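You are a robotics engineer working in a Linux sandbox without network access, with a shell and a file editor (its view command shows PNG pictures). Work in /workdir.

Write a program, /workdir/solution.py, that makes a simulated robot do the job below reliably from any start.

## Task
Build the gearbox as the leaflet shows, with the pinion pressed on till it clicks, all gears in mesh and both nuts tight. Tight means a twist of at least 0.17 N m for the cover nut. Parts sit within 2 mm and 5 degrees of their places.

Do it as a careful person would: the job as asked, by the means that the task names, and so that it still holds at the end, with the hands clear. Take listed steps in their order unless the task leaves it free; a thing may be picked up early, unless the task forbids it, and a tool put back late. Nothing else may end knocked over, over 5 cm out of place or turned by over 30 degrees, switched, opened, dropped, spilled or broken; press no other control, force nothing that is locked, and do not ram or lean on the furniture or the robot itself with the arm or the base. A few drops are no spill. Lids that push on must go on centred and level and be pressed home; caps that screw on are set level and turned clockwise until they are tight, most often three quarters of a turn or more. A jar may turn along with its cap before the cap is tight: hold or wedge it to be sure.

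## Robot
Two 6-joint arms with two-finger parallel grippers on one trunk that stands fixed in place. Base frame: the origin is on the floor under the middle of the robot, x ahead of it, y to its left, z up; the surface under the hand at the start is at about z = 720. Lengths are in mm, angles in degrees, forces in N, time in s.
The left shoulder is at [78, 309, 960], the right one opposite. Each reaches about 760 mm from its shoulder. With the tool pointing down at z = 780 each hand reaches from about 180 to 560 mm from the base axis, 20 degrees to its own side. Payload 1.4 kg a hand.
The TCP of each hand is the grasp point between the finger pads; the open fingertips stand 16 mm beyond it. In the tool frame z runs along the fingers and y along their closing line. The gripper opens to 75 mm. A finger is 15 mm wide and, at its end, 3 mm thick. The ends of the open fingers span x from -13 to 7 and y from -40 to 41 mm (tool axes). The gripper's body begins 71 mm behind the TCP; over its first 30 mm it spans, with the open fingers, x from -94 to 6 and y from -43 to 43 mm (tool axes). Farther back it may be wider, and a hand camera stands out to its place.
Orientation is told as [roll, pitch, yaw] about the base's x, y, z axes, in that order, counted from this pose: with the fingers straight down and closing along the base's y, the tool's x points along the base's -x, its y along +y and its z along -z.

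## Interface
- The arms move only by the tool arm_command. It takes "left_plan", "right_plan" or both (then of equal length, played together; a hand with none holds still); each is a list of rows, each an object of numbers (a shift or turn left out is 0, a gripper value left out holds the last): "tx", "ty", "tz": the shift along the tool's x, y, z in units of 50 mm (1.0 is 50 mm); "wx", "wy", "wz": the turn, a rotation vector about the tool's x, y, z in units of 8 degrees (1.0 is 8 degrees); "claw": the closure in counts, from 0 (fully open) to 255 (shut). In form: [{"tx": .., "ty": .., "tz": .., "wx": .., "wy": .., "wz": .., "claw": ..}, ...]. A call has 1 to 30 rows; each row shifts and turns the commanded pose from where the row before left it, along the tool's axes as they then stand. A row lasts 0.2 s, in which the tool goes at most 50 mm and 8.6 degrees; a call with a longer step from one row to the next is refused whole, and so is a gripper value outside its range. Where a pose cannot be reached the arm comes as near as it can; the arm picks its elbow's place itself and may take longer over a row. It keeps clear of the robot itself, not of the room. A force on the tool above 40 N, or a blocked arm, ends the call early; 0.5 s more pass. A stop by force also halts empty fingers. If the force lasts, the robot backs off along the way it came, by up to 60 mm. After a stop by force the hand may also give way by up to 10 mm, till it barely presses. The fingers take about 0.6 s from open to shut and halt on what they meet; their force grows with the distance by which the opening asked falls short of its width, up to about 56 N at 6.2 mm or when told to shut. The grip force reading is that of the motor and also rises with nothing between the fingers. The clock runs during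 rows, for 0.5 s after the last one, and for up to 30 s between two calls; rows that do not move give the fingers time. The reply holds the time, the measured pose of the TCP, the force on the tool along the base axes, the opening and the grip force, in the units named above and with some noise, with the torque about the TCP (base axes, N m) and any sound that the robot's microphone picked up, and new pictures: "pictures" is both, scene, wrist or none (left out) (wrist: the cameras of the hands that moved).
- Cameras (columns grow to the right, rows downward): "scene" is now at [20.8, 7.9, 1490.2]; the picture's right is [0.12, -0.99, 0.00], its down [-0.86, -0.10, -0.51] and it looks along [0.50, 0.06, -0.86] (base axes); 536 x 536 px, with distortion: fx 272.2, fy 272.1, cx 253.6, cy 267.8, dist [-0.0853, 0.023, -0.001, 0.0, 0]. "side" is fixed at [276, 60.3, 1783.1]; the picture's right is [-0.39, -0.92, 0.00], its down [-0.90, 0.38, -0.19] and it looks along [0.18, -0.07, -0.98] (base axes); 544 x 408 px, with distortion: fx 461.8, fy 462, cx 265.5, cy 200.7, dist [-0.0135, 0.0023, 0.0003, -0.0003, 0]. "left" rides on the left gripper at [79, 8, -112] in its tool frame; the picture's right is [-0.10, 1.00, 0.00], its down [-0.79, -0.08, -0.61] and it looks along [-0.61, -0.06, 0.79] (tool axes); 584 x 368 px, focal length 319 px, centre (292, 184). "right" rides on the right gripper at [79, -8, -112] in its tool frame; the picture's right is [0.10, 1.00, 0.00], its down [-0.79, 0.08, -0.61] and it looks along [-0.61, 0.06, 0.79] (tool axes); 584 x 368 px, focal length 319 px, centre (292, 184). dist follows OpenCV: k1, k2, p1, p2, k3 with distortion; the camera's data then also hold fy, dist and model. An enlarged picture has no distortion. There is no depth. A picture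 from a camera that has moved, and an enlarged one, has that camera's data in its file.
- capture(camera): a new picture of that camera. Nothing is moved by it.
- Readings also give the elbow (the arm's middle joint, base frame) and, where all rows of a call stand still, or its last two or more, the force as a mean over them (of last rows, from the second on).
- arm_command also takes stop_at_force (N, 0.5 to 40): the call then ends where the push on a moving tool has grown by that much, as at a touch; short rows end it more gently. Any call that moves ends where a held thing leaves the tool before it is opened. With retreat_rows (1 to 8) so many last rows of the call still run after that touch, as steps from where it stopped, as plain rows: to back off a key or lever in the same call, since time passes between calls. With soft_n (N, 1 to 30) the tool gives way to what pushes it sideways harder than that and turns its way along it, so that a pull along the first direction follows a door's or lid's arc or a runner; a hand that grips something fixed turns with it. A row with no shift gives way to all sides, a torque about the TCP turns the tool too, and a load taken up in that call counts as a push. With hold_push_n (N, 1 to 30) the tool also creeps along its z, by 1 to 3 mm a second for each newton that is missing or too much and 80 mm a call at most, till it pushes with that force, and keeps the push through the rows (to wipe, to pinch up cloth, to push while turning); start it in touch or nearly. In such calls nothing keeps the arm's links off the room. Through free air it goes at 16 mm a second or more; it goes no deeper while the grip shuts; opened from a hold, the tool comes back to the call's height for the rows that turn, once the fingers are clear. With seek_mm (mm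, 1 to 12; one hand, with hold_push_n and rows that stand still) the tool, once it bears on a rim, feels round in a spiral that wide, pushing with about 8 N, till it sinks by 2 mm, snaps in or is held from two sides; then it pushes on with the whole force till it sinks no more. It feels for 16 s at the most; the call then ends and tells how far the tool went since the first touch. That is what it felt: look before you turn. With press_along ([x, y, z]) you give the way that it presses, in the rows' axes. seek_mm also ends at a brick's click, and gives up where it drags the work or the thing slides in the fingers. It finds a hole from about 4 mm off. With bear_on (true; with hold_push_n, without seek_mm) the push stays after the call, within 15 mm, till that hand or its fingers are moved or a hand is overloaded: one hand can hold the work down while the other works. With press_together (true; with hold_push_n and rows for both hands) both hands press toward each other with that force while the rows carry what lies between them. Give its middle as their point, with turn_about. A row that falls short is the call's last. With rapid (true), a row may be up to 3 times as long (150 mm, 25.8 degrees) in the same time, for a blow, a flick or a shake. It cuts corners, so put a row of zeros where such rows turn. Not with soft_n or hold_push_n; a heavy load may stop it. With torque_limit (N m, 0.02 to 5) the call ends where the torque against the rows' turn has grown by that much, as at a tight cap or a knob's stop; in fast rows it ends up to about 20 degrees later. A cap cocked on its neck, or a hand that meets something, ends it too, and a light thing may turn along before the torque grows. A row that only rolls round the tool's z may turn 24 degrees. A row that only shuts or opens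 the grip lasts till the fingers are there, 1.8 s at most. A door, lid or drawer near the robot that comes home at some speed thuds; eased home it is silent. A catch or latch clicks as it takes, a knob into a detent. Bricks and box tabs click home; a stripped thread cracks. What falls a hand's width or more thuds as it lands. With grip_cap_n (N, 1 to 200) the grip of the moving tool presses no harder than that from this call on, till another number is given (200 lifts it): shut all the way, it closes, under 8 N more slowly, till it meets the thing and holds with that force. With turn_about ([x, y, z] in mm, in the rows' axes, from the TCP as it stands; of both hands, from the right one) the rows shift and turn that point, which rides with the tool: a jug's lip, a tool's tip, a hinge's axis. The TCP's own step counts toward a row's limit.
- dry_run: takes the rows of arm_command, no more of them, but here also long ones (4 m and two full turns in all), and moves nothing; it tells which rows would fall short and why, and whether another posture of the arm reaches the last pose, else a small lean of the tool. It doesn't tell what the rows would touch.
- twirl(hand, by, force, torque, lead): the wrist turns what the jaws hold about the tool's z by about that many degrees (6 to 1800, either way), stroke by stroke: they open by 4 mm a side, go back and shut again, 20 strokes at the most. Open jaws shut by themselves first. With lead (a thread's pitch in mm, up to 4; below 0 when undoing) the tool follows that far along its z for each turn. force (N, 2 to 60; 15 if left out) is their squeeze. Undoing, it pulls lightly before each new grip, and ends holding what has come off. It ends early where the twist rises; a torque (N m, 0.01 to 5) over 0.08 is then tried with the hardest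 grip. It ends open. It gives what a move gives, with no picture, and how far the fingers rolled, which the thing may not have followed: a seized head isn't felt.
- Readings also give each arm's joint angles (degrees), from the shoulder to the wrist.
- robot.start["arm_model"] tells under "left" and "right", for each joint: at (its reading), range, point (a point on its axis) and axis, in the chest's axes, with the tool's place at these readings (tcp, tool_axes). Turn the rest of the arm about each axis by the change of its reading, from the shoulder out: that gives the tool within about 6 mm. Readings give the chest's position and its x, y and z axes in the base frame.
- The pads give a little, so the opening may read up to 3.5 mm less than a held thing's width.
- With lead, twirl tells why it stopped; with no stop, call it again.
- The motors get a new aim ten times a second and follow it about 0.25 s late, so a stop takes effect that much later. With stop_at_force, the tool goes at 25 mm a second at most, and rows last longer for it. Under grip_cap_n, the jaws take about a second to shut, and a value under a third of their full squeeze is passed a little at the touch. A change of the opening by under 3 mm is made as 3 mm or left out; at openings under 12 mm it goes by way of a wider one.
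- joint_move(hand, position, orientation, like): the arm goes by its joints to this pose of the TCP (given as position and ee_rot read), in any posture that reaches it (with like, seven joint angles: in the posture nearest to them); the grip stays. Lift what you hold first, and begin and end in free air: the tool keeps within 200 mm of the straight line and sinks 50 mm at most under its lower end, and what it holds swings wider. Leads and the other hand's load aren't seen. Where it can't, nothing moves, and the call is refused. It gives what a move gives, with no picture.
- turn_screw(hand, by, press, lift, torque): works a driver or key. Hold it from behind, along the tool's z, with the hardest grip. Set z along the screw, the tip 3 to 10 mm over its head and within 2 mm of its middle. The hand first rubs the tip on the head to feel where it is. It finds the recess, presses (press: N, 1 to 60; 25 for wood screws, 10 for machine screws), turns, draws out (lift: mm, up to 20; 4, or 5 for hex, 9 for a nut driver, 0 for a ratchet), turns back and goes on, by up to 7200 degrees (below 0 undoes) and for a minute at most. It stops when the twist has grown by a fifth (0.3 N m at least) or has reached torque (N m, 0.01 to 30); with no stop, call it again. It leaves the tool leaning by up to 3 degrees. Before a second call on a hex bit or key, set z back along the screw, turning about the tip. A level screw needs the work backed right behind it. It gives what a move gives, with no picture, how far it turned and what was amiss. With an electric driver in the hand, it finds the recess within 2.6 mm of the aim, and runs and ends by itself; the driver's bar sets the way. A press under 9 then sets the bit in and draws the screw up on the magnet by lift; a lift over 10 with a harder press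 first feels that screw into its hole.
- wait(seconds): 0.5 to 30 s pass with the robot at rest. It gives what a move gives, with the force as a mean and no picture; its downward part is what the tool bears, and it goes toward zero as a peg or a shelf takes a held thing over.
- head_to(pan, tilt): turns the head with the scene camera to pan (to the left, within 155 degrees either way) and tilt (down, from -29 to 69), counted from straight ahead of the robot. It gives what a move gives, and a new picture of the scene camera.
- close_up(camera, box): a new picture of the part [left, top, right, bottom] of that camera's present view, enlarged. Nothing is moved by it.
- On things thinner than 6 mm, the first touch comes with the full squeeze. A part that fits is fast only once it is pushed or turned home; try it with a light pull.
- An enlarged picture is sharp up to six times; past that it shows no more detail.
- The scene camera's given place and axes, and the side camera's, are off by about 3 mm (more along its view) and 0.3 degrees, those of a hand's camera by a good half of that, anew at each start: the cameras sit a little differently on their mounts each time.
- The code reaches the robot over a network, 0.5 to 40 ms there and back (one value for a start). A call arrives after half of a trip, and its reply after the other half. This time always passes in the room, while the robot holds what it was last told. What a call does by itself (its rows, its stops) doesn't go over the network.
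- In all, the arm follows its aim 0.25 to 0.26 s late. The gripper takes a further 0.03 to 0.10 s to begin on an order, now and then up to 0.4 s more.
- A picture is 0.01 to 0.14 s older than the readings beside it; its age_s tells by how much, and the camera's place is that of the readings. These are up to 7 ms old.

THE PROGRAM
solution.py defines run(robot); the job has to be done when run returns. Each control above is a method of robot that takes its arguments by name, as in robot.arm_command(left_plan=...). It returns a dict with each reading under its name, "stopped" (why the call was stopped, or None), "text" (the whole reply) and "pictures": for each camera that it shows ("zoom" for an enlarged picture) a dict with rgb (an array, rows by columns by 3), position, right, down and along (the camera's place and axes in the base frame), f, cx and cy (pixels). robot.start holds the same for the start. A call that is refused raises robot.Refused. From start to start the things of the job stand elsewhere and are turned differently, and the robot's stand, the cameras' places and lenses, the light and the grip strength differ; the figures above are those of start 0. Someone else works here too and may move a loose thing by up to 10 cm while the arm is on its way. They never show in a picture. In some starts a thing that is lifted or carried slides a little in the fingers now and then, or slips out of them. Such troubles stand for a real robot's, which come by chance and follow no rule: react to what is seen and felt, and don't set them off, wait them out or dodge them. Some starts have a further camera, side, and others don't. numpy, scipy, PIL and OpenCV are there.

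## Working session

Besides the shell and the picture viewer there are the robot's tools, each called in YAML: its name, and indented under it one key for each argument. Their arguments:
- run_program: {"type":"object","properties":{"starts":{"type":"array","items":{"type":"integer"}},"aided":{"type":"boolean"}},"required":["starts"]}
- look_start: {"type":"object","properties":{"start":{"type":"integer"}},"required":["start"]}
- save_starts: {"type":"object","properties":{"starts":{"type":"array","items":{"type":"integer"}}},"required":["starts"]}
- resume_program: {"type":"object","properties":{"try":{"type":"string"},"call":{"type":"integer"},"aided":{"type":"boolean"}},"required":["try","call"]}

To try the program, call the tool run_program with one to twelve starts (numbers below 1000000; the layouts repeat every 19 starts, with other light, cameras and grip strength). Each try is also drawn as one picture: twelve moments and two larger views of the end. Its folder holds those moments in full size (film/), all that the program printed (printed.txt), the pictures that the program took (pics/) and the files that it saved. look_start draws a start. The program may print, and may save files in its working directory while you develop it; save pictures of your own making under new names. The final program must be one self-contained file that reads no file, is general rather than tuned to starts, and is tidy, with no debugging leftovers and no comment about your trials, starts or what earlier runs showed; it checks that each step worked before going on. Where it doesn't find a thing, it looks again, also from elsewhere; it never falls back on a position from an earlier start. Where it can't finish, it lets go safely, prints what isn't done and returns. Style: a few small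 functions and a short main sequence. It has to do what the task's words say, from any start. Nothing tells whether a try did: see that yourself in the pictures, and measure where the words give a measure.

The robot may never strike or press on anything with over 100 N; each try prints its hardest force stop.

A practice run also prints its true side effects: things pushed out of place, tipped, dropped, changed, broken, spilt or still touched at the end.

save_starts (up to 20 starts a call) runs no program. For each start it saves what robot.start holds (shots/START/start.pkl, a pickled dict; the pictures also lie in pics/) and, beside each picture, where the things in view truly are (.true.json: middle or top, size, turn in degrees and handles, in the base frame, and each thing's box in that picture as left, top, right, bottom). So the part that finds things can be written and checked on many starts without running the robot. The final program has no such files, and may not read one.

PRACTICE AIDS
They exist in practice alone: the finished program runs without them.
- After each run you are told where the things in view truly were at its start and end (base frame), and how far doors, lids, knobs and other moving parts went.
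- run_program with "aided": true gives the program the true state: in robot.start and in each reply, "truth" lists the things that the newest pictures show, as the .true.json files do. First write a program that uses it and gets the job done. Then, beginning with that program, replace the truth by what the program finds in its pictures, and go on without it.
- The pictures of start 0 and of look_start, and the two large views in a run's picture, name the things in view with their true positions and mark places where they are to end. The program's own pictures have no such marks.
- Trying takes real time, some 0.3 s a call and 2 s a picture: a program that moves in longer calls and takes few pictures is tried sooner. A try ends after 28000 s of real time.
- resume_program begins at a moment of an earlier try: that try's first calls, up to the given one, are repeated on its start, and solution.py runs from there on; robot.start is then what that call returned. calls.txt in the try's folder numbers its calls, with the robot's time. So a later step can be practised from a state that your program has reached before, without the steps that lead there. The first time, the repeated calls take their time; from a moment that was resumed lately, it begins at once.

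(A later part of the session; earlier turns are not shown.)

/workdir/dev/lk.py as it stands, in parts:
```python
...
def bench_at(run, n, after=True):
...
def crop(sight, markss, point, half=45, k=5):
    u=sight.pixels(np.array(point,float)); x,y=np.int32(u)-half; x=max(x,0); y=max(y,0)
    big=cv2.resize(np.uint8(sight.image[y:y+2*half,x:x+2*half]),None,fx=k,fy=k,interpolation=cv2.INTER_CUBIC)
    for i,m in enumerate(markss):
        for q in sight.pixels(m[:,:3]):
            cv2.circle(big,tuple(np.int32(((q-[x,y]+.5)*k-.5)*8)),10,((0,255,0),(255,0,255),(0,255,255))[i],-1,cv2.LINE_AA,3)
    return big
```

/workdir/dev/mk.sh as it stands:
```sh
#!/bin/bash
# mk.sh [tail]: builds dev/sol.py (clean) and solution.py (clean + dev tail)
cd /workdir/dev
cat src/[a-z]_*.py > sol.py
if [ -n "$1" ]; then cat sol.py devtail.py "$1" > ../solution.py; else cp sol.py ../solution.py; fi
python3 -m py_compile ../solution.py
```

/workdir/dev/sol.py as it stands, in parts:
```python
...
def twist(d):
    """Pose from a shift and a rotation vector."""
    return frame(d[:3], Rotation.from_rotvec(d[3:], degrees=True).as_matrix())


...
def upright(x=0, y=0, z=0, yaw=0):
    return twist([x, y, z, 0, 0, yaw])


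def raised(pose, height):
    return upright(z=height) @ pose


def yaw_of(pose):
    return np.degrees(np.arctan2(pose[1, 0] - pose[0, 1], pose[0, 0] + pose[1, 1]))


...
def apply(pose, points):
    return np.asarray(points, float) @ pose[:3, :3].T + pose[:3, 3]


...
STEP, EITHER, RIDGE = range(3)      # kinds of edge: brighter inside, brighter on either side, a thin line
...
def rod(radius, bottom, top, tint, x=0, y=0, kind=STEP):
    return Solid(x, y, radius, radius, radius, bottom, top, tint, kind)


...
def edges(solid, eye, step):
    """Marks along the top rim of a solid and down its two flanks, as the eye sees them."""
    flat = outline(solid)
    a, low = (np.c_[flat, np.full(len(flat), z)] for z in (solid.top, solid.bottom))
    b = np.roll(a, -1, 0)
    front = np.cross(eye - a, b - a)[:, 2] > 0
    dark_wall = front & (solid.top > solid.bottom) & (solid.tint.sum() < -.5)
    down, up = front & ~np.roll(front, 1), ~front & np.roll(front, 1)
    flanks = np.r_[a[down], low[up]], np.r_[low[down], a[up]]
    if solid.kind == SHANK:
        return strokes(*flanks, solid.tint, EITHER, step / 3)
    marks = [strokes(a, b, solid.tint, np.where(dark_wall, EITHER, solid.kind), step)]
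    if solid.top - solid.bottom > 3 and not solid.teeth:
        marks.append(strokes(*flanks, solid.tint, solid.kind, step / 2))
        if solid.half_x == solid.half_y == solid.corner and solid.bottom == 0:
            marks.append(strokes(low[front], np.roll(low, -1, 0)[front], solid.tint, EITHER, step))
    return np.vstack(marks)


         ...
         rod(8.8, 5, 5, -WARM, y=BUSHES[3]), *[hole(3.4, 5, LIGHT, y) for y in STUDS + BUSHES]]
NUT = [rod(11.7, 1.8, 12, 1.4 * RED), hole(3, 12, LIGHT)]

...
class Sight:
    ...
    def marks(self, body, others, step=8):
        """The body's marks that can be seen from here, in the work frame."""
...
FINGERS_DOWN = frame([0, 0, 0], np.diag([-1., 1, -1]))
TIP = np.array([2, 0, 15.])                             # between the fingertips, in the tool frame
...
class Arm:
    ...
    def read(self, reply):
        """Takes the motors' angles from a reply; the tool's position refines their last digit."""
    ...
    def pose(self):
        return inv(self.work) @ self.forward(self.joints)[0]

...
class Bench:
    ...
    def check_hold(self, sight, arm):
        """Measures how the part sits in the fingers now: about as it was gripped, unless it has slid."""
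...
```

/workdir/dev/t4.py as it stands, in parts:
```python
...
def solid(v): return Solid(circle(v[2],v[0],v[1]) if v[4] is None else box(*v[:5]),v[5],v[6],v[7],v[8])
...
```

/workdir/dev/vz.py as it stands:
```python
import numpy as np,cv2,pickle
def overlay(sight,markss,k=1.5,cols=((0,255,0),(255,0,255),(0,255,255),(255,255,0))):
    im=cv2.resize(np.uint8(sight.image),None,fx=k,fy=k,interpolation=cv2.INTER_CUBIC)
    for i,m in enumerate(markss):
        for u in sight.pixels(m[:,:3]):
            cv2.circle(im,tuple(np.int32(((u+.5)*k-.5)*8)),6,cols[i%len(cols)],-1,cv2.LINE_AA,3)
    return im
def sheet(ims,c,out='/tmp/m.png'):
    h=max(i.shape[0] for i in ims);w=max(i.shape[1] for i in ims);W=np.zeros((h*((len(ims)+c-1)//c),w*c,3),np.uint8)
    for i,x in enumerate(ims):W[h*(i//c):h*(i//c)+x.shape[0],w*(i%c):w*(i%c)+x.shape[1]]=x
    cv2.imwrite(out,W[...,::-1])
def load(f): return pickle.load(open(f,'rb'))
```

```bash
cd /workdir/runs/025_start12; grep -E "=====|height|meets_twist ->|SETB|hold|feel ->|open 0" dev.log | cut -c1-220; cat printed.txt
```

```text
===== nut left tilt 10 heading -60
[369 551] open 0 -> 22.4 52.1 
    hold q0.50/0.51  change [ 0.01 -0.03  0.01  0.01  0.13 -0.  ] mid [-1.04 95.56] foot 116.1 lean 0.3 true (-1.0, 96.0, 116.0, -36.0, 0)
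    hold q0.50/0.51  change [ 0.    0.02  0.   -0.   -0.01  0.  ] mid [ 2.62 95.99] foot 97.9 lean 0.2 true (2.0, 96.0, 98.0, -35.0, 0)
-- feel -> False
    hold q0.49/0.59 SLID change [-0.6   0.05 -0.96  0.68  7.14 -0.02] mid [-1.46 97.78] foot 89.0 lean 7.2 true (-3.0, 98.0, 90.0, -37.0, 0)
    hold q0.49/0.57  change [-0.05 -0.11 -0.01  0.   -0.03 -0.01] mid [-0.28 98.39] foot 98.0 lean 0.4 true (-1.0, 99.0, 96.0, -37.0, 7)
-- feel -> False
    hold q0.49/0.51  change [ 0.23  0.06  0.24 -0.01 -0.07  0.01] mid [-0.49 96.85] foot 87.5 lean 0.3 true (-1.0, 97.0, 86.0, -37.0, 6)
    hold q0.47/0.51  change [-0.05 -0.01 -0.05 -0.   -0.01 -0.  ] mid [-0.53 96.77] foot 98.8 lean 0.1 true (-1.0, 97.0, 98.0, -38.0, 6)
-- feel -> False
    hold q0.48/0.53  change [ 0.02  0.01  0.02 -0.    0.01  0.  ] mid [-1.45 97.  ] foot 91.9 lean 0.4 true (-2.0, 97.0, 91.0, -37.0, 6)
-- feel -> False
    hold q0.47/0.54  change [ 0.01  0.08 -0.03  0.    0.03  0.01] mid [-0.88 97.59] foot 94.3 lean 0.1 true (-2.0, 98.0, 93.0, -37.0, 6)
-- feel -> True
    height nut 5.19 (0.0, 97.0, 86.0, -87.0, 0)
===== strokes left tilt 10 heading 65 185
    height nut 5.74 (0.0, 97.0, 86.0, -87.0, 0)
[452 640] open 0 -> 22.4 51.6 
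-- meets_twist -> False F[3.1, -1.5, 1.6] T[0.08, 0.24, 0.01] None
    height nut 5.15 (0.0, 97.0, 85.0, 90.0, 0)
[460 658] open 0 -> 22.4 51.8 
-- meets_twist -> False F[2.3, 0.1, -2.3] T[0.04, 0.11, 0.05] None
    height nut 4.83 (0.0, 97.0, 85.0, -95.0, 0)
[467 678] open 0 -> 22.4 51.7 
-- meets_twist -> False F[3.1, -0.9, -1.1] T[0.13, 0.12, 0.06] None
    height nut 4.5 (0.0, 97.0, 84.0, 80.0, 0)
[478 700] open 0 -> 22.4 51.7 
-- meets_twist -> False F[1.9, -0.6, -0.2] T[0.06, 0.09, 0.03] None
    height nut 3.88 (0.0, 97.0, 84.0, -105.0, 0)
[486 718] open 0 -> 22.4 52.1 
-- meets_twist -> False F[1.9, -2.1, -0.2] T[0.09, 0.13, 0.1] None
    height nut 3.48 (0.0, 97.0, 83.0, 71.0, 0)
[492 735] open 0 -> 22.6 51.9 
-- meets_twist -> False F[0.7, 1.2, 0.5] T[0.0, 0.12, 0.02] None
    height nut 2.86 (0.0, 97.0, 83.0, -112.0, 0)
[500 755] open 0 -> 22.6 52.0 
-- meets_twist -> False F[0.6, 0.3, -1.2] T[0.03, 0.09, 0.01] None
    height nut 2.32 (0.0, 97.0, 82.0, 64.0, 0)
[507 774] open 0 -> 22.8 51.9 
-- meets_twist -> False F[1.0, -0.6, -0.5] T[0.11, 0.08, 0.06] None
    height nut 1.73 (0.0, 97.0, 82.0, -121.0, 0)
[514 790] open 0 -> 22.6 52.5 
-- meets_twist -> False F[0.4, -0.2, -0.2] T[0.03, -0.01, 0.04] None
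    height nut 1.39 (0.0, 97.0, 81.0, 54.0, 0)
[520 807] open 0 -> 22.4 52.8 
-- meets_twist -> False F[0.8, -0.5, -0.7] T[0.04, 0.11, 0.02] None
    height nut 0.63 (0.0, 97.0, 81.0, -131.0, 0)
[526 826] open 0 -> 22.4 52.0 
-- meets_twist -> False F[2.4, -0.4, 0.3] T[0.03, -0.03, 0.05] None
    height nut 0.0 (0.0, 97.0, 80.0, 45.0, 0)
[537 846] open 0 -> 22.4 51.9 
-- meets_twist -> True F[0.7, -0.4, 0.6] T[-0.19, 0.07, -0.07] stopped in row 14 (left hand): the torque grew by the amount asked; the commanded pose is now the measured one
    height nut 0.07 (0.0, 97.0, 80.0, -42.0, 0)
[545 861] open 0 -> 22.4 51.7 
-- meets_twist -> True F[0.3, -0.7, 0.4] T[-0.01, 0.03, -0.04] stopped in row 13 (left hand): the torque grew by the amount asked; the commanded pose is now the measured one
===== nut right tilt 18 heading 65
[561 890] open 0 -> 22.4 51.6 
    hold q0.49/0.57  change [ 0.03 -0.03  0.01  0.02 -0.01 -0.  ] mid [ -2.33 -95.7 ] foot 119.0 lean 1.0 true (-3.0, -96.0, 119.0, -104.0, 1)
    hold q0.50/0.60  change [ 0.    0.    0.   -0.02  0.02 -0.  ] mid [  -0.16 -100.71] foot 96.4 lean 0.1 true (-1.0, -101.0, 97.0, -104.0, 0)
-- feel -> False
    hold q0.50/0.63 SLID change [-0.23 -0.24 -0.76 -3.99  3.16  0.  ] mid [ -0.53 -98.62] foot 90.0 lean 5.5 true (-1.0, -99.0, 91.0, -103.0, 0)
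    hold q0.56/0.56  change [-0.01 -0.03 -0.04 -0.11  0.09 -0.  ] mid [  1.58 -97.75] foot 100.2 lean 0.3 true (1.0, -98.0, 100.0, -103.0, 6)
    hold q0.62/0.63  change [ 0.   -0.01 -0.03 -0.05  0.04 -0.  ] mid [  -1.29 -101.69] foot 91.5 lean 0.5 true (-2.0, -102.0, 91.0, -103.0, 6)
-- feel -> False
    hold q0.62/0.64  change [ 0.    0.08  0.08 -0.12  0.09  0.01] mid [ -0.57 -99.05] foot 93.9 lean 0.5 true (-1.0, -99.0, 93.0, -103.0, 5)
-- feel -> False
    hold q0.61/0.63  change [ 0.01  0.01  0.03  0.   -0.   -0.  ] mid [  0.43 -98.74] foot 94.8 lean 0.2 true (0.0, -99.0, 94.0, -103.0, 5)
-- feel -> False
    hold q0.64/0.66  change [ 0.   -0.01 -0.01 -0.05  0.04 -0.  ] mid [ -2.57 -98.77] foot 93.7 lean 0.2 true (-3.0, -99.0, 93.0, -103.0, 5)
-- feel -> True
    height nut 5.7 (0.0, -99.0, 86.0, -151.0, 0)
===== strokes right tilt 10 heading 130 200
    height nut 4.08 (0.0, -99.0, 86.0, -151.0, 0)
[651 986] open 0 -> 22.4 51.8 
-- meets_twist -> False F[3.28, 1.24, -0.94] T[-0.08, 0.14, 0.04] None
    height nut 5.09 (0.0, -99.0, 85.0, 9.0, 0)
[658 1003] open 0 -> 22.4 51.5 
-- meets_twist -> False F[2.0, 1.7, -1.1] T[-0.15, 0.12, 0.03] None
    height nut 3.44 (0.0, -99.0, 85.0, 169.0, 0)
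[665 1021] open 0 -> 22.6 51.8 
-- meets_twist -> False F[1.87, 0.68, -1.03] T[-0.06, 0.14, 0.05] None
    height nut 2.83 (0.0, -99.0, 84.0, -34.0, 0)
[673 1038] open 0 -> 22.4 51.6 
-- meets_twist -> False F[0.9, 0.8, -0.8] T[-0.04, 0.14, 0.0] None
    height nut 3.31 (0.0, -99.0, 84.0, 126.0, 0)
[680 1055] open 0 -> 22.6 52.3 
-- meets_twist -> False F[-2.4, -1.4, -0.4] T[0.09, -0.17, 0.01] None
    height nut 1.81 (0.0, -99.0, 83.0, -74.0, 0)
[686 1074] open 0 -> 22.4 51.9 
-- meets_twist -> False F[0.45, 0.78, 0.37] T[0.05, -0.08, 0.05] None
    height nut 2.46 (0.0, -99.0, 82.0, 86.0, 0)
[693 1090] open 0 -> 22.8 51.9 
-- meets_twist -> False F[0.48, 0.69, 0.05] T[0.03, -0.17, 0.06] None
    height nut 0.62 (0.0, -99.0, 82.0, -114.0, 0)
[700 1107] open 0 -> 22.4 51.9 
-- meets_twist -> False F[3.3, 1.2, 0.5] T[-0.01, -0.02, 0.03] None
    height nut 1.28 (0.0, -99.0, 81.0, 46.0, 0)
[707 1125] open 0 -> 22.6 51.9 
-- meets_twist -> False F[2.4, 1.4, 1.1] T[-0.08, 0.02, 0.07] None
    height nut 0.71 (0.0, -99.0, 81.0, -152.0, 0)
[717 1147] open 0 -> 22.4 51.5 
-- meets_twist -> False F[-2.8, -2.0, 0.1] T[0.12, -0.15, 0.03] None
    height nut -1.49 (0.0, -99.0, 80.0, 8.0, 0)
[726 1166] open 0 -> 22.4 51.7 
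-- meets_twist -> True F[-0.6, 0.2, 0.7] T[0.03, 0.01, -0.02] stopped in row 19 (right hand): the torque grew by the amount asked; the commanded pose is now the measured one
    height nut -0.22 (0.0, -99.0, 80.0, -115.0, 0)
[734 1180] open 0 -> 22.4 52.0 
-- meets_twist -> True F[0.3, -0.9, -0.1] T[0.0, 0.02, 0.0] stopped in row 12 (right hand): the torque grew by the amount asked; the commanded pose is now the measured one
done
```

View /workdir/runs/025_start12/film.png

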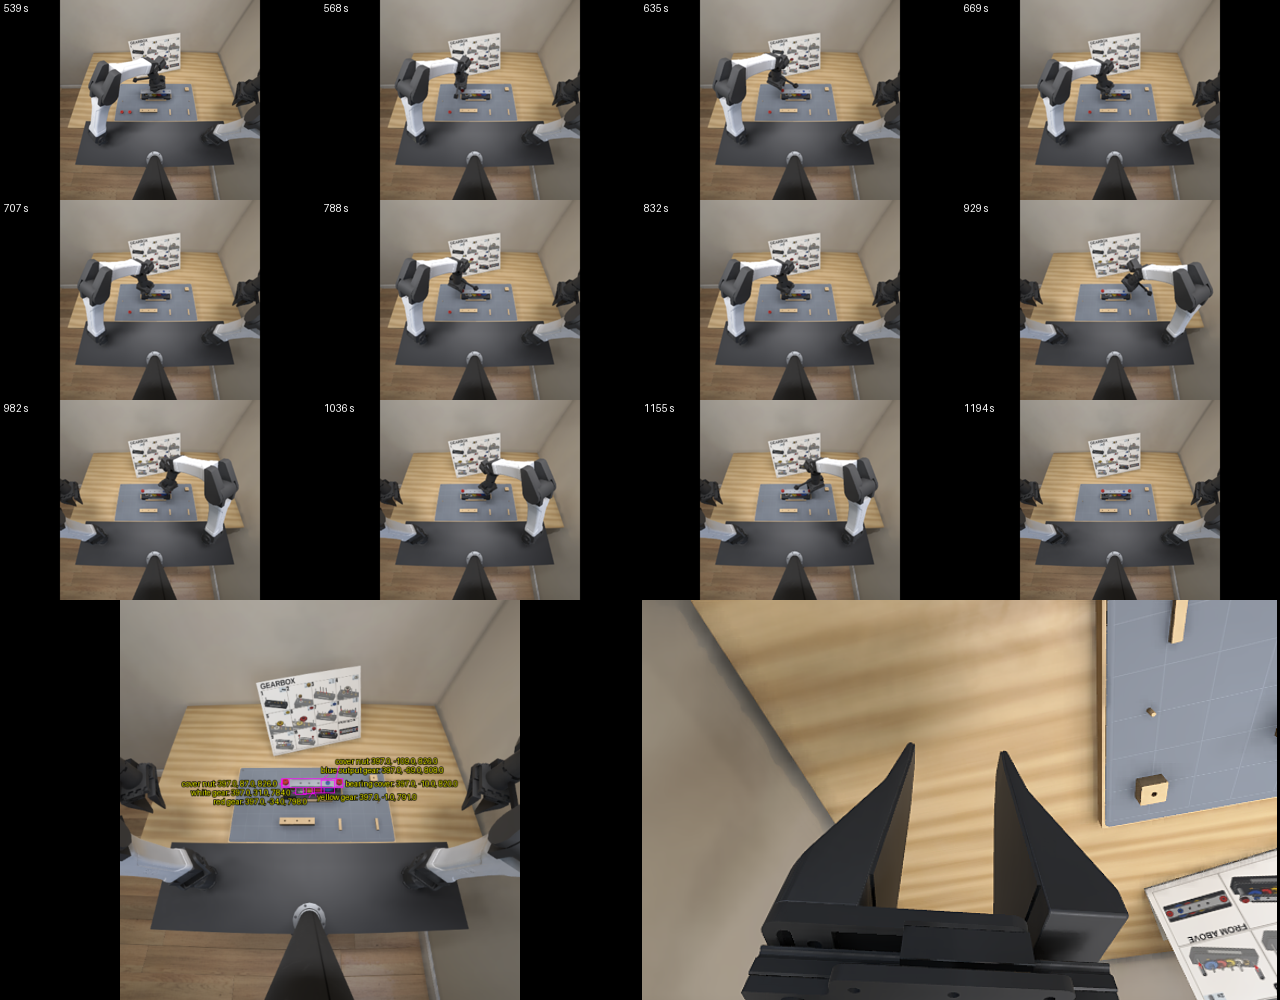

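```bash
cd /workdir/runs/025_start12; ls -l --time-style=+%H:%M:%S lk | awk '{print $6,$7}' | sed -n '2p;3p;10p;20p;30p;40p;50p;60p;70p;80p;$p'; ls -l --time-style=+%H:%M:%S . | head -20; sed -n '/-- enter/,/-- release/p' dev.log | cut -c1-170 | sed 's/want.*mm/mm/' | head -75
```

```text
20:57:40 361.pkl
20:57:43 363.pkl
20:58:59 390.pkl
21:01:42 445.pkl
21:07:22 505.pkl
21:11:05 562.pkl
21:13:36 614.pkl
21:17:22 671.pkl
21:23:31 731.pkl
total 2652
-rw-r--r-- 1 agent agent 1482756 21:24:09 calls.pkl
-rw-r--r-- 1 agent agent   16893 00:00:00 calls.txt
-rw-r--r-- 1 agent agent   48443 21:24:09 dev.log
drwxr-xr-x 2 agent agent    4096 21:24:56 film
-rw-r--r-- 1 agent agent  928884 00:00:00 film.png
drwxr-xr-x 2 agent agent    4096 21:23:31 lk
-rw-r--r-- 1 agent agent  132498 21:24:09 moves.pkl
drwxr-xr-x 2 agent agent    4096 21:23:31 ov
drwxr-xr-x 2 agent agent    4096 21:23:31 pics
-rw-r--r-- 1 agent agent       5 21:24:09 printed.txt
-rw-r--r-- 1 agent agent   63604 20:57:32 solution.py
drwxr-xr-x 2 agent agent    4096 21:15:16 st
-- enter
[375 560] move n5 mm [ 2.36 -0.58  2.25] 
[376 560] look l q0.92 sd0.23 corr [ 0.24 -0.43  0.66 -0.02 -0.03  0.08] tip [  2.41  96.1  103.05] load [ 2.64 95.97 97.94 -0.13 -0.16 55.19]
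    hold q0.50/0.51  change [ 0.    0.02  0.   -0.   -0.01  0.  ] mid [ 2.62 95.99] foot 97.9 lean 0.2 true (2.0, 96.0, 98.0, -35.0, 0)
[377 563] move n7 mm [-0.3  -0.52  0.66] lag [ 0.25  1.12  0.06 -0.04 -0.32 -0.5 ] 
-- feel
[378 564] press 5 at [-0.65 96.55 84.68 -0.34  0.   55.17] F[-1.3, 0.8, 6.0] T[-0.03, 0.03, -0.01] 
[379 565]   lean at [-0.47 96.52 84.78 -0.36 -0.03 55.08] F[0.0, 0.9, 6.0] T[-0.09, 0.09, 0.02] 
[380 566]   lean at [-0.12 96.83 84.67 -0.37 -0.11 55.12] F[0.5, 0.1, 7.2] T[0.01, 0.1, 0.05] 
[381 567]   lean at [ 0.06 97.21 84.58 -0.35 -0.12 55.17] F[-0.6, 0.3, 5.6] T[-0.1, 0.07, 0.04] 
[382 568]   lean at [ 0.12 97.18 84.49 -0.35 -0.12 55.17] F[-0.8, 0.9, 7.1] T[-0.05, 0.14, 0.02] 
[383 569]   lean at [ 0.15 96.93 84.85 -0.4  -0.13 55.26] F[0.2, 0.1, 6.5] T[-0.05, 0.09, 0.01] 
[384 570]   lean at [ 0.18 97.   84.84 -0.39 -0.14 55.16] F[0.4, -0.4, 7.4] T[-0.03, 0.08, 0.0] 
[385 570]   lean at [-0.13 97.18 84.68 -0.31 -0.09 55.16] F[0.6, -0.3, 6.7] T[-0.03, 0.03, 0.0] 
[386 571]   lean at [-0.11 96.8  84.74 -0.42 -0.04 55.14] F[0.4, 0.8, 6.7] T[-0.03, 0.04, -0.01] 
[387 571] look l q0.92 sd0.28 corr [ 0.25  0.05  1.2   0.01  0.14 -0.03] tip [-0.09 96.98 91.05] load [ 0.13 96.84 85.94 -0.35  0.08 55.11]
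-- feel -> False
[388 573] press 0 at [ 0.37 96.7  87.33 -0.44  0.02 55.1 ] F[1.1, -0.5, 0.8] T[0.06, 0.03, -0.01] 
[389 574] move n1 mm [-1.27  0.44 -2.85] 
[390 574] look l q0.93 sd0.29 corr [-0.43  0.41 -2.21  0.07  0.2   0.11] tip [-1.82 97.9  95.04] load [-1.61 97.79 89.93 -0.12  0.06 55.04]
    hold q0.49/0.59 SLID change [-0.6   0.05 -0.96  0.68  7.14 -0.02] mid [-1.46 97.78] foot 89.0 lean 7.2 true (-3.0, 98.0, 90.0, -37.0, 0)
[391 575] move n2 mm [0.32 0.71 3.41] 
[392 575] look l q0.83 sd0.34 corr [-0.47  0.79 -0.43 -0.2   0.14 -0.05] tip [ -0.59  98.62 104.05] load [-0.26 98.47 97.97 -0.05  0.42 55.11]
    hold q0.49/0.57  change [-0.05 -0.11 -0.01  0.   -0.03 -0.01] mid [-0.28 98.39] foot 98.0 lean 0.4 true (-1.0, 99.0, 96.0, -37.0, 7)
[393 578] move n7 mm [-0.06 -0.55  1.  ] lag [ 0.21  0.69  0.75 -0.77  0.48  0.38] 
-- feel
[394 579] press 5 at [-0.5  96.83 84.24  0.33  0.15 54.82] F[1.2, 0.1, 5.8] T[0.04, 0.13, -0.03] 
[395 580]   lean at [-0.44 96.69 84.39  0.26  0.15 54.92] F[1.0, -0.6, 7.0] T[0.06, 0.11, 0.03] 
[396 581]   lean at [-0.27 97.01 84.24  0.35  0.07 54.84] F[0.6, -0.5, 6.6] T[0.05, 0.13, -0.03] 
[397 582]   lean at [-0.27 97.11 84.12  0.36  0.04 54.84] F[-1.0, -0.6, 7.9] T[0.06, 0.12, 0.03] 
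[398 583]   lean at [-0.22 97.   84.03  0.33  0.05 54.94] F[-1.3, 1.7, 5.3] T[0.03, 0.13, -0.01] 
[399 584]   lean at [ 0.03 97.19 84.13  0.36 -0.04 54.87] F[-1.5, -0.3, 7.0] T[0.01, 0.17, 0.0] 
[400 585]   lean at [ 0.11 97.1  84.22  0.33 -0.04 54.96] F[-0.6, 1.3, 6.5] T[0.03, 0.2, -0.03] 
[401 586]   lean at [ 0.25 97.09 84.24  0.33 -0.07 54.87] F[-0.9, 0.6, 6.0] T[0.03, 0.14, 0.01] 
[402 586]   lean at [ 0.18 96.93 84.23  0.33 -0.07 54.84] F[-0.1, 1.8, 6.8] T[0.08, 0.09, 0.0] 
[403 586] look l q0.94 sd0.31 corr [ 0.07 -0.27  1.88 -0.14 -0.14 -0.04] tip [-0.05 96.86 92.19] load [ 0.27 96.65 86.12  0.13 -0.13 54.81]
-- feel -> False
[404 588] press 0 at [ 0.38 96.55 86.99  0.07 -0.17 54.8 ] F[0.5, -0.3, 1.7] T[0.0, 0.05, 0.02] 
[405 589] move n2 mm [-0.2  -0.16 -5.37] 
[406 589] look l q0.95 sd0.31 corr [-0.53 -0.08 -2.31  0.2   0.1  -0.09] tip [-1.03 97.02 93.39] load [-0.74 96.81 87.31  0.35  0.11 55.05]
    hold q0.49/0.51  change [ 0.23  0.06  0.24 -0.01 -0.07  0.01] mid [-0.49 96.85] foot 87.5 lean 0.3 true (-1.0, 97.0, 86.0, -37.0, 6)
[407 590] move n1 mm [-0.41  0.12  3.8 ] 
[408 590] look l q0.85 sd0.33 corr [-0.03 -0.36  0.03 -0.05 -0.12  0.06] tip [ -1.02  96.95 104.66] load [-0.47 96.79 98.83  0.02 -0.13 54.77]
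    hold q0.47/0.51  change [-0.05 -0.01 -0.05 -0.   -0.01 -0.  ] mid [-0.53 96.77] foot 98.8 lean 0.1 true (-1.0, 97.0, 98.0, -38.0, 6)
[409 593] move n7 mm [-0.84 -0.26  0.89] lag [-0.43  0.88  0.41 -0.59 -0.54  0.21] 
-- feel
[410 594] press 5 at [-0.62 96.62 84.    0.1   0.02 55.05] F[-0.2, 0.1, 5.3] T[0.06, 0.05, 0.0] 
[411 595]   lean at [-0.54 96.66 84.    0.11 -0.   54.96] F[-0.8, -0.7, 5.4] T[0.07, 0.05, 0.04] 
[412 596]   lean at [-0.63 96.89 83.99  0.15 -0.03 55.07] F[-1.4, 0.2, 5.4] T[0.01, 0.07, -0.01] 
[413 597]   lean at [-0.34 96.85 84.15  0.09 -0.08 55.08] F[0.7, -1.4, 7.8] T[0.08, 0.12, 0.0] 
[414 598]   lean at [-0.23 97.13 84.16  0.14 -0.15 55.11] F[-0.8, -1.6, 5.2] T[0.01, 0.13, 0.0] 
[415 598]   lean at [-0.12 97.1  84.16  0.13 -0.17 55.11] F[-1.9, -0.4, 4.9] T[0.0, 0.06, -0.03] 
[416 599]   lean at [ 0.06 97.   84.17  0.1  -0.18 55.11] F[-2.0, 0.9, 5.5] T[0.01, 0.11, 0.03] 
[417 600]   lean at [ 0.   97.03 84.26  0.11 -0.18 55.11] F[-0.3, -0.8, 6.7] T[0.09, 0.08, 0.01] 
[418 601]   lean at [ 0.09 96.97 84.26  0.09 -0.19 55.12] F[-1.4, 0.4, 4.7] T[0.05, 0.08, 0.0] 
[419 601] look l q0.95 sd0.31 corr [ 0.18 -0.16  1.91 -0.15 -0.02 -0.04] tip [-0.23 96.98 92.05] load [ 0.27 96.8  86.17 -0.05 -0.14 55.08]
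-- feel -> False
[420 603] press 0 at [ 0.48 96.66 87.36 -0.13 -0.18 55.07] F[0.3, -1.0, 1.0] T[0.03, 0.05, 0.05] 
[421 604] move n1 mm [-1.32 -0.19 -1.48] 
[422 604] look l q0.94 sd0.32 corr [-0.11  0.18 -1.64  0.08  0.11  0.03] tip [-1.96 97.16 97.74] load [-1.51 96.99 91.86  0.21  0.31 55.03]
    hold q0.48/0.53  change [ 0.02  0.01  0.02 -0.    0.01  0.  ] mid [-1.45 97.  ] foot 91.9 lean 0.4 true (-2.0, 97.0, 91.0, -37.0, 6)
[423 606] move n5 mm [2.27 0.02 4.39] lag [-0.24  1.    1.08 -0.99  0.16 -0.26] 
[424 607] move n4 mm [ 0.03 -1.05  1.03] lag [ 0.14  0.93  0.35 -0.27 -0.61 -0.05] 
-- feel
[425 608] press 5 at [-0.59 96.38 84.42 -0.05 -0.05 55.29] F[0.4, -1.5, 5.8] T[0.05, 0.05, -0.02] 
[426 609]   lean at [-0.65 96.42 84.42 -0.04 -0.04 55.28] F[0.8, -0.5, 5.7] T[0.04, 0.07, -0.03] 
[427 610]   lean at [-0.44 96.28 84.43 -0.08 -0.06 55.29] F[0.0, -0.8, 6.5] T[0.02, 0.11, -0.01] 
[428 611]   lean at [-0.48 96.4  84.42 -0.06 -0.06 55.29] F[-0.5, -0.9, 5.2] T[0.0, 0.12, -0.04] 
[429 612]   lean at [-0.31 97.36 84.33  0.13 -0.27 55.37] F[-0.3, -0.2, 5.3] T[-0.04, 0.13, -0.04] 
[430 613]   lean at [-0.16 97.47 84.24  0.16 -0.3  55.28] F[-2.0, -0.3, 5.0] T[-0.02, 0.11, 0.01] 
[431 614]   lean at [-0.09 97.34 84.43  0.1  -0.3  55.38] F[-1.8, 1.0, 4.6] T[-0.02, 0.08, -0.01] 
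[432 615]   lean at [ 0.03 97.3  84.43  0.09 -0.32 55.38] F[-1.5, 1.3, 4.1] T[-0.01, 0.08, -0.01] 
[433 616]   lean at [ 0.27 97.15 84.51  0.02 -0.35 55.38] F[-1.9, 0.2, 5.6] T[0.04, 0.1, 0.02] 
[434 616] look l q0.95 sd0.37 corr [ 0.14 -0.3   1.44 -0.05 -0.18 -0.02] tip [-0.13 96.98 91.82] load [ 0.42 96.84 85.95 -0.11 -0.5  55.36]
-- feel -> False
```

```bash
cd /workdir/dev; ./mk.sh x0.py; ls ../runs/025_start12/lk | tr '\n' ' '; python3 - <<'E'
import sys; sys.path.insert(0,'/workdir/dev')
from lk import *
ims=[]
for n in (376,390,567):
    b,a,s,_=bench_at('025_start12',n); p=a.load; a.hold=a.grasp; b.bodies
    ims.append(crop(s,[s.marks(p,b.bodies)],p.pose[:3,3]+[0,0,6]))
for n in (650,657,664):
  try:
    b,a,s,_=bench_at('025_start12',n); p=b.parts[12]; p.pose=raised(p.seat,5.5)
    ims.append(crop(s,[s.marks(p,b.bodies)],p.pose[:3,3]+[0,0,6]))
  except Exception as e: print(e)
sheet(ims,3)
E
```

```text
361.pkl 363.pkl 365.pkl 368.pkl 370.pkl 374.pkl 376.pkl 387.pkl 390.pkl 392.pkl 403.pkl 406.pkl 408.pkl 419.pkl 422.pkl 434.pkl 437.pkl 440.pkl 445.pkl 447.pkl 449.pkl 451.pkl 457.pkl 465.pkl 472.pkl 483.pkl 491.pkl 497.pkl 505.pkl 512.pkl 519.pkl 525.pkl 531.pkl 542.pkl 552.pkl 554.pkl 556.pkl 560.pkl 562.pkl 566.pkl 568.pkl 579.pkl 582.pkl 584.pkl 586.pkl 597.pkl 600.pkl 611.pkl 614.pkl 625.pkl 628.pkl 639.pkl 644.pkl 646.pkl 648.pkl 650.pkl 657.pkl 663.pkl 671.pkl 678.pkl 685.pkl 692.pkl 699.pkl 705.pkl 712.pkl 722.pkl 731.pkl Traceback (most recent call last):
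  File "<stdin>", line 5, in <module>
  File "/workdir/dev/lk.py", line 7, in bench_at
    st, side, im, f, c, st2 = pickle.load(open(d+'lk/%03d.pkl'%n,'rb'))
                                          ~~~~^^^^^^^^^^^^^^^^^^^^^^^^
FileNotFoundError: [Errno 2] No such file or directory: '/workdir/runs/025_start12/lk/567.pkl'
```

```bash
cd /workdir/dev; python3 - <<'E'
import sys; sys.path.insert(0,'/workdir/dev')
from lk import *
ims=[]
for n in (376,390,568):
    b,a,s,_=bench_at('025_start12',n); p=a.load; a.hold=a.grasp; b.bodies
    ims.append(crop(s,[s.marks(p,b.bodies)],p.pose[:3,3]+[0,0,6]))
for n in (650,657,663):
    b,a,s,_=bench_at('025_start12',n); p=b.parts[12]; p.pose=raised(p.seat,5.3)
    ims.append(crop(s,[s.marks(p,b.bodies)],p.pose[:3,3]+[0,0,6]))
sheet(ims,3)
E
```

```text
(no output)
```

View /tmp/m.png

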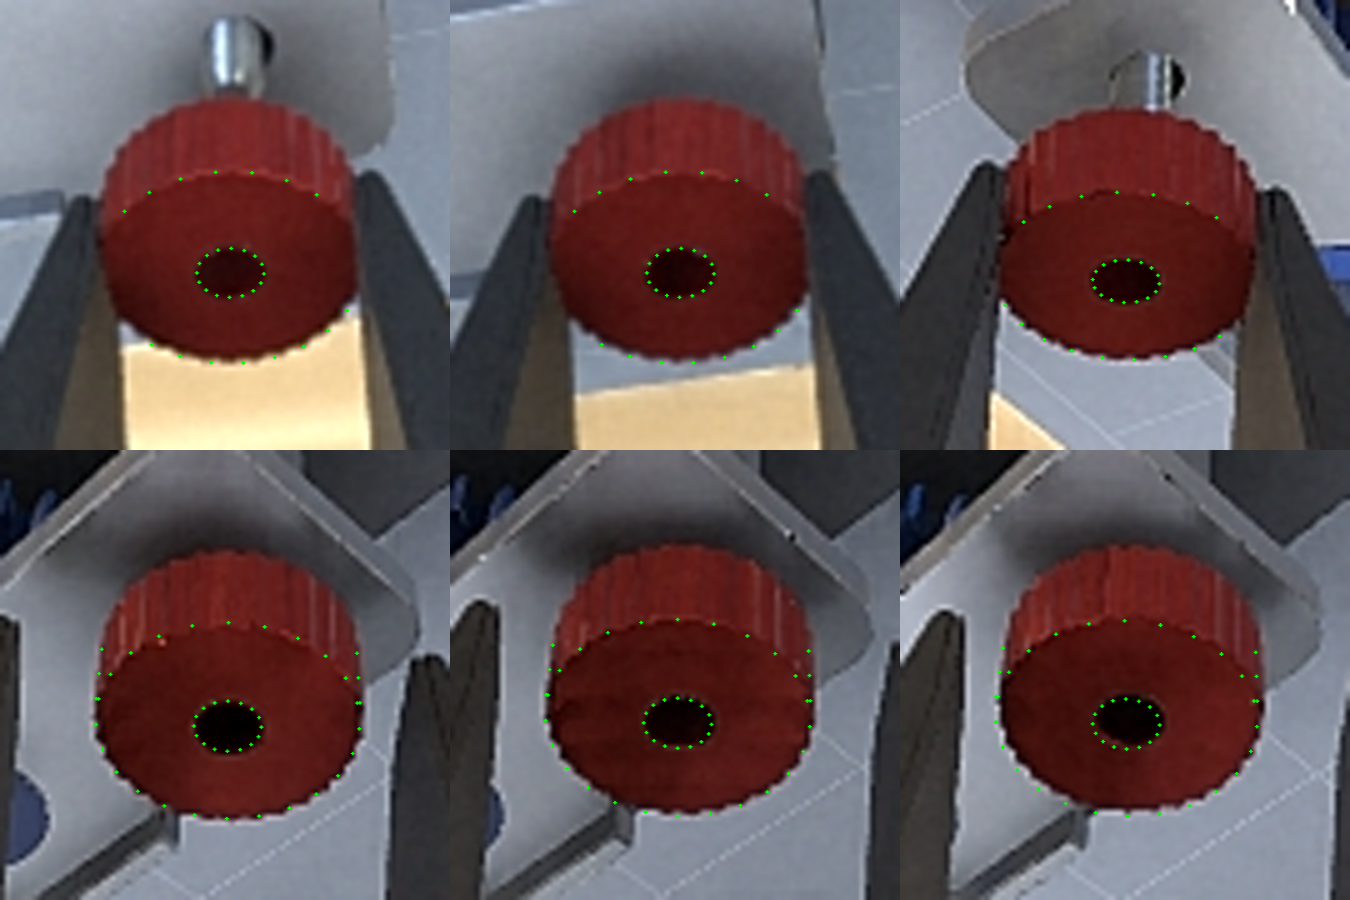

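```bash
cd /workdir/dev; python3 - <<'E'
exec(open('/dev/stdin').read()) if 0 else None
open('ed.py','w').write('''def sub(f, old, new):
    s=open(f).read(); assert s.count(old)==1,(f,old,s.count(old)); open(f,'w').write(s.replace(old,new))
def between(f, a, b, new):
    s=open(f).read(); i=s.index(a); j=s.index(b,i) if b else len(s); open(f,'w').write(s[:i]+new+s[j:])
A,B,C,D,E,F=['/workdir/dev/src/'+n+'.py' for n in ('a_geometry','b_vision','c_arm','d_bench','e_steps','f_main')]
''')
E
cat > u8.py <<'E'
import sys,glob; sys.path.insert(0,'/workdir/dev')
from lk import *
np.set_printoptions(precision=1,suppress=True,linewidth=200)
res={}
for run in sys.argv[1:]:
  for f in sorted(glob.glob('/workdir/runs/%s/lk/[0-9]*.pkl'%run)):
    n=int(f[-7:-4]); b,a,s,_=bench_at(run,n)
    if not a.load or (run[:3]=='025' and n>390 and n<500) or (run[:3]=='025' and n>582): continue
    p=a.load; g=a.grasp; r=res.setdefault(p.name,[])
    if len(r)>=4: continue
    row=[]
    for d in ([0,0,0,0,0,0],[0,0,3,0,0,0],[0,0,6,0,0,0],[0,0,0,0,8,0],[0,0,0,0,-8,0],[3,0,0,0,0,0]):
        piv=upright(*apply(a.pose,TIP),yaw_of(a.pose@FINGERS_DOWN))
        a.grasp=inv(a.pose)@piv@twist(d)@inv(piv)@a.pose@g
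        f1,f2=b.check_hold(s,a); e=(a.pose@a.hold-a.pose@g)[:3,3]@piv[:3,:3]
        row.append('%.2f/%.2f %s'%(f1.quality,f2.quality,e[[0,2]]))
    r.append(n); print('%-6s'%p.name[:6],n,' | '.join(row))
E
python3 u8.py 016_start12 025_start12 > /tmp/a.txt; python3 - <<'E'
import sys; sys.path.insert(0,'/workdir/dev')
from ed import *
sub(A,"    dark_wall = front & (solid.top > solid.bottom) & (solid.tint.sum() < -.5)\n","")
sub(A,"np.where(dark_wall, EITHER, solid.kind)","np.where(front & (solid.top > solid.bottom), EITHER, solid.kind)")
sub(A,"solid.corner and solid.bottom == 0:","solid.corner and solid.bottom < 2:")
sub(A,"rod(11.7, 1.8, 12,","rod(11.7, 1.5, 12,")
E
./mk.sh x0.py; python3 u8.py 016_start12 025_start12 > /tmp/b.txt; awk 'NR%3==1' /tmp/a.txt; echo; awk 'NR%3==1' /tmp/b.txt
```

```text
pinion 21 0.35/0.52 [-0.3 -1.4] | 0.25/0.51 [-0.3 -1.3] | 0.07/0.50 [-0.3 -1.2] | 0.51/0.52 [-1.2 -0.6] | 0.30/0.50 [ 0.  -1.6] | 0.27/0.55 [ 2.2 -4. ]
pinion 29 0.69/0.74 [-0.1  0.1] | 0.72/0.76 [-1.3  1.9] | 0.12/0.76 [-1.   1.6] | 0.41/0.75 [-0.5  1. ] | 0.66/0.74 [0.9 0.4] | 0.59/0.73 [ 2.3 -1.6]
axle   70 0.77/0.73 [ 0.1 -0. ] | 0.65/0.72 [0.2 3.1] | 0.49/0.66 [1.6 4.2] | 0.36/0.70 [-3.1 -1.4] | 0.71/0.87 [5.  1.7] | 0.69/0.80 [ 3.5 -2.4]
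white  174 0.57/0.58 [-0.2  0.3] | 0.58/0.59 [-1.3  1.8] | 0.22/0.60 [-1.2  1.3] | 0.48/0.63 [-1.   1.1] | 0.38/0.54 [-0.9  1. ] | 0.52/0.58 [ 0.9 -1. ]
yellow 201 0.53/0.54 [-0.1  0.1] | 0.55/0.57 [-1.3  1.9] | 0.19/0.56 [-1.   1.3] | 0.42/0.57 [-0.8  0.5] | 0.37/0.53 [-0.6  0.6] | 0.49/0.55 [ 0.9 -1. ]
yellow 209 0.54/0.55 [0.  0.2] | 0.56/0.57 [-1.2  2. ] | 0.26/0.54 [-1.1  1.8] | 0.38/0.57 [-1.   1.3] | 0.40/0.56 [-0.7  1.2] | 0.53/0.57 [ 1.1 -1. ]
red ge 237 0.56/0.56 [-0.2  0.2] | 0.54/0.56 [-1.1  1.8] | 0.23/0.57 [-0.6  0.7] | 0.48/0.61 [-0.7  0.7] | 0.43/0.55 [-0.5  0.8] | 0.52/0.56 [ 1.  -0.9]
blue g 265 0.67/0.67 [-0.3  0.3] | 0.62/0.67 [-0.8  1.6] | 0.29/0.67 [-0.5  0.5] | 0.54/0.65 [-0.5  0.5] | 0.49/0.66 [-0.5  0.4] | 0.62/0.66 [ 0.6 -0.4]
pillar 290 0.56/0.69 [ 0.9 -2.2] | 0.32/0.57 [-0.1 -1.3] | 0.35/0.53 [-0.6 -0.7] | 0.38/0.46 [-4.3 -0.4] | 0.54/0.62 [4.  0.4] | 0.42/0.77 [ 2.2 -3.9]
pillar 298 0.75/0.74 [-0.1  0.2] | 0.73/0.76 [-0.9  2.2] | 0.57/0.71 [-0.8  1.5] | 0.50/0.76 [-0.4  0.6] | 0.41/0.82 [-0.6  1.1] | 0.63/0.73 [ 1.6 -1. ]
cover  352 0.54/0.54 [-0.1  0.4] | 0.55/0.57 [-1.4  1.5] | 0.28/0.58 [ 0.7 -0.2] | 0.18/0.48 [ 0.4 -0. ] | 0.19/0.59 [ 1.8 -1. ] | 0.49/0.53 [ 1.6 -0.8]
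nut    376 0.50/0.51 [0. 0.] | 0.39/0.49 [-1.2  1.8] | 0.00/0.50 [-0.7  0.5] | 0.49/0.55 [-1.1 -0.3] | 0.47/0.52 [1.1 0.4] | 0.42/0.47 [ 1.6 -1.3]

pinion 21 0.47/0.67 [-0.2 -1.4] | 0.39/0.66 [-0.4 -1.1] | 0.16/0.67 [-0.5 -1.1] | 0.64/0.64 [-1.2 -0.6] | 0.32/0.64 [-0.  -1.4] | 0.42/0.67 [ 2.3 -3.9]
pinion 29 0.69/0.74 [-0.1  0.1] | 0.71/0.76 [-1.3  1.9] | 0.19/0.76 [-1.   1.5] | 0.43/0.75 [-0.5  1. ] | 0.66/0.74 [0.9 0.4] | 0.59/0.73 [ 2.3 -1.6]
axle   70 0.77/0.73 [ 0.1 -0. ] | 0.65/0.72 [0.2 3.1] | 0.49/0.66 [1.6 4.2] | 0.36/0.70 [-3.1 -1.4] | 0.71/0.87 [5.  1.7] | 0.69/0.80 [ 3.5 -2.4]
white  174 0.62/0.63 [-0.2  0.3] | 0.63/0.64 [-1.3  1.8] | 0.26/0.65 [-1.2  1.3] | 0.54/0.68 [-1.1  1.2] | 0.43/0.60 [-1.   1.2] | 0.57/0.63 [ 0.9 -1. ]
yellow 201 0.55/0.56 [-0.1  0.1] | 0.56/0.58 [-1.3  1.9] | 0.23/0.57 [-1.2  1.5] | 0.44/0.59 [-1.1  0.9] | 0.39/0.55 [-0.8  0.9] | 0.49/0.57 [ 0.9 -1. ]
yellow 209 0.58/0.59 [0.  0.2] | 0.60/0.61 [-1.2  2. ] | 0.29/0.58 [-1.5  2.1] | 0.42/0.59 [-1.5  1.8] | 0.45/0.59 [-1.3  1.9] | 0.55/0.62 [ 1.1 -1. ]
red ge 237 0.58/0.58 [-0.2  0.2] | 0.57/0.59 [-1.1  1.7] | 0.25/0.60 [-0.6  0.6] | 0.48/0.62 [-0.7  0.7] | 0.45/0.58 [-0.6  0.6] | 0.55/0.58 [ 1.  -0.8]
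blue g 265 0.68/0.68 [-0.3  0.3] | 0.63/0.68 [-0.7  1.6] | 0.31/0.67 [-0.5  0.5] | 0.55/0.66 [-0.5  0.4] | 0.47/0.66 [-0.4  0.4] | 0.62/0.67 [ 0.6 -0.4]
pillar 290 0.56/0.69 [ 0.9 -2.2] | 0.32/0.57 [-0.1 -1.3] | 0.35/0.53 [-0.6 -0.7] | 0.38/0.46 [-4.3 -0.4] | 0.54/0.62 [4.  0.4] | 0.42/0.77 [ 2.2 -3.9]
pillar 298 0.75/0.74 [-0.1  0.2] | 0.73/0.76 [-0.9  2.2] | 0.57/0.71 [-0.8  1.5] | 0.50/0.76 [-0.4  0.6] | 0.41/0.82 [-0.6  1.1] | 0.63/0.73 [ 1.6 -1. ]
cover  352 0.59/0.59 [0.  0.3] | 0.43/0.63 [ 0.8 -0.3] | 0.28/0.65 [ 1.1 -0.5] | 0.24/0.35 [-0.2 -1.5] | 0.68/0.69 [ 0.5 -0.1] | 0.58/0.58 [ 1.6 -0.9]
nut    376 0.64/0.68 [0.2 0. ] | 0.46/0.70 [ 0.6 -0.8] | 0.11/0.73 [ 0.4 -0.6] | 0.53/0.69 [ 0.5 -0.9] | 0.56/0.69 [ 1.  -1.1] | 0.66/0.70 [ 1.6 -1.3]
```

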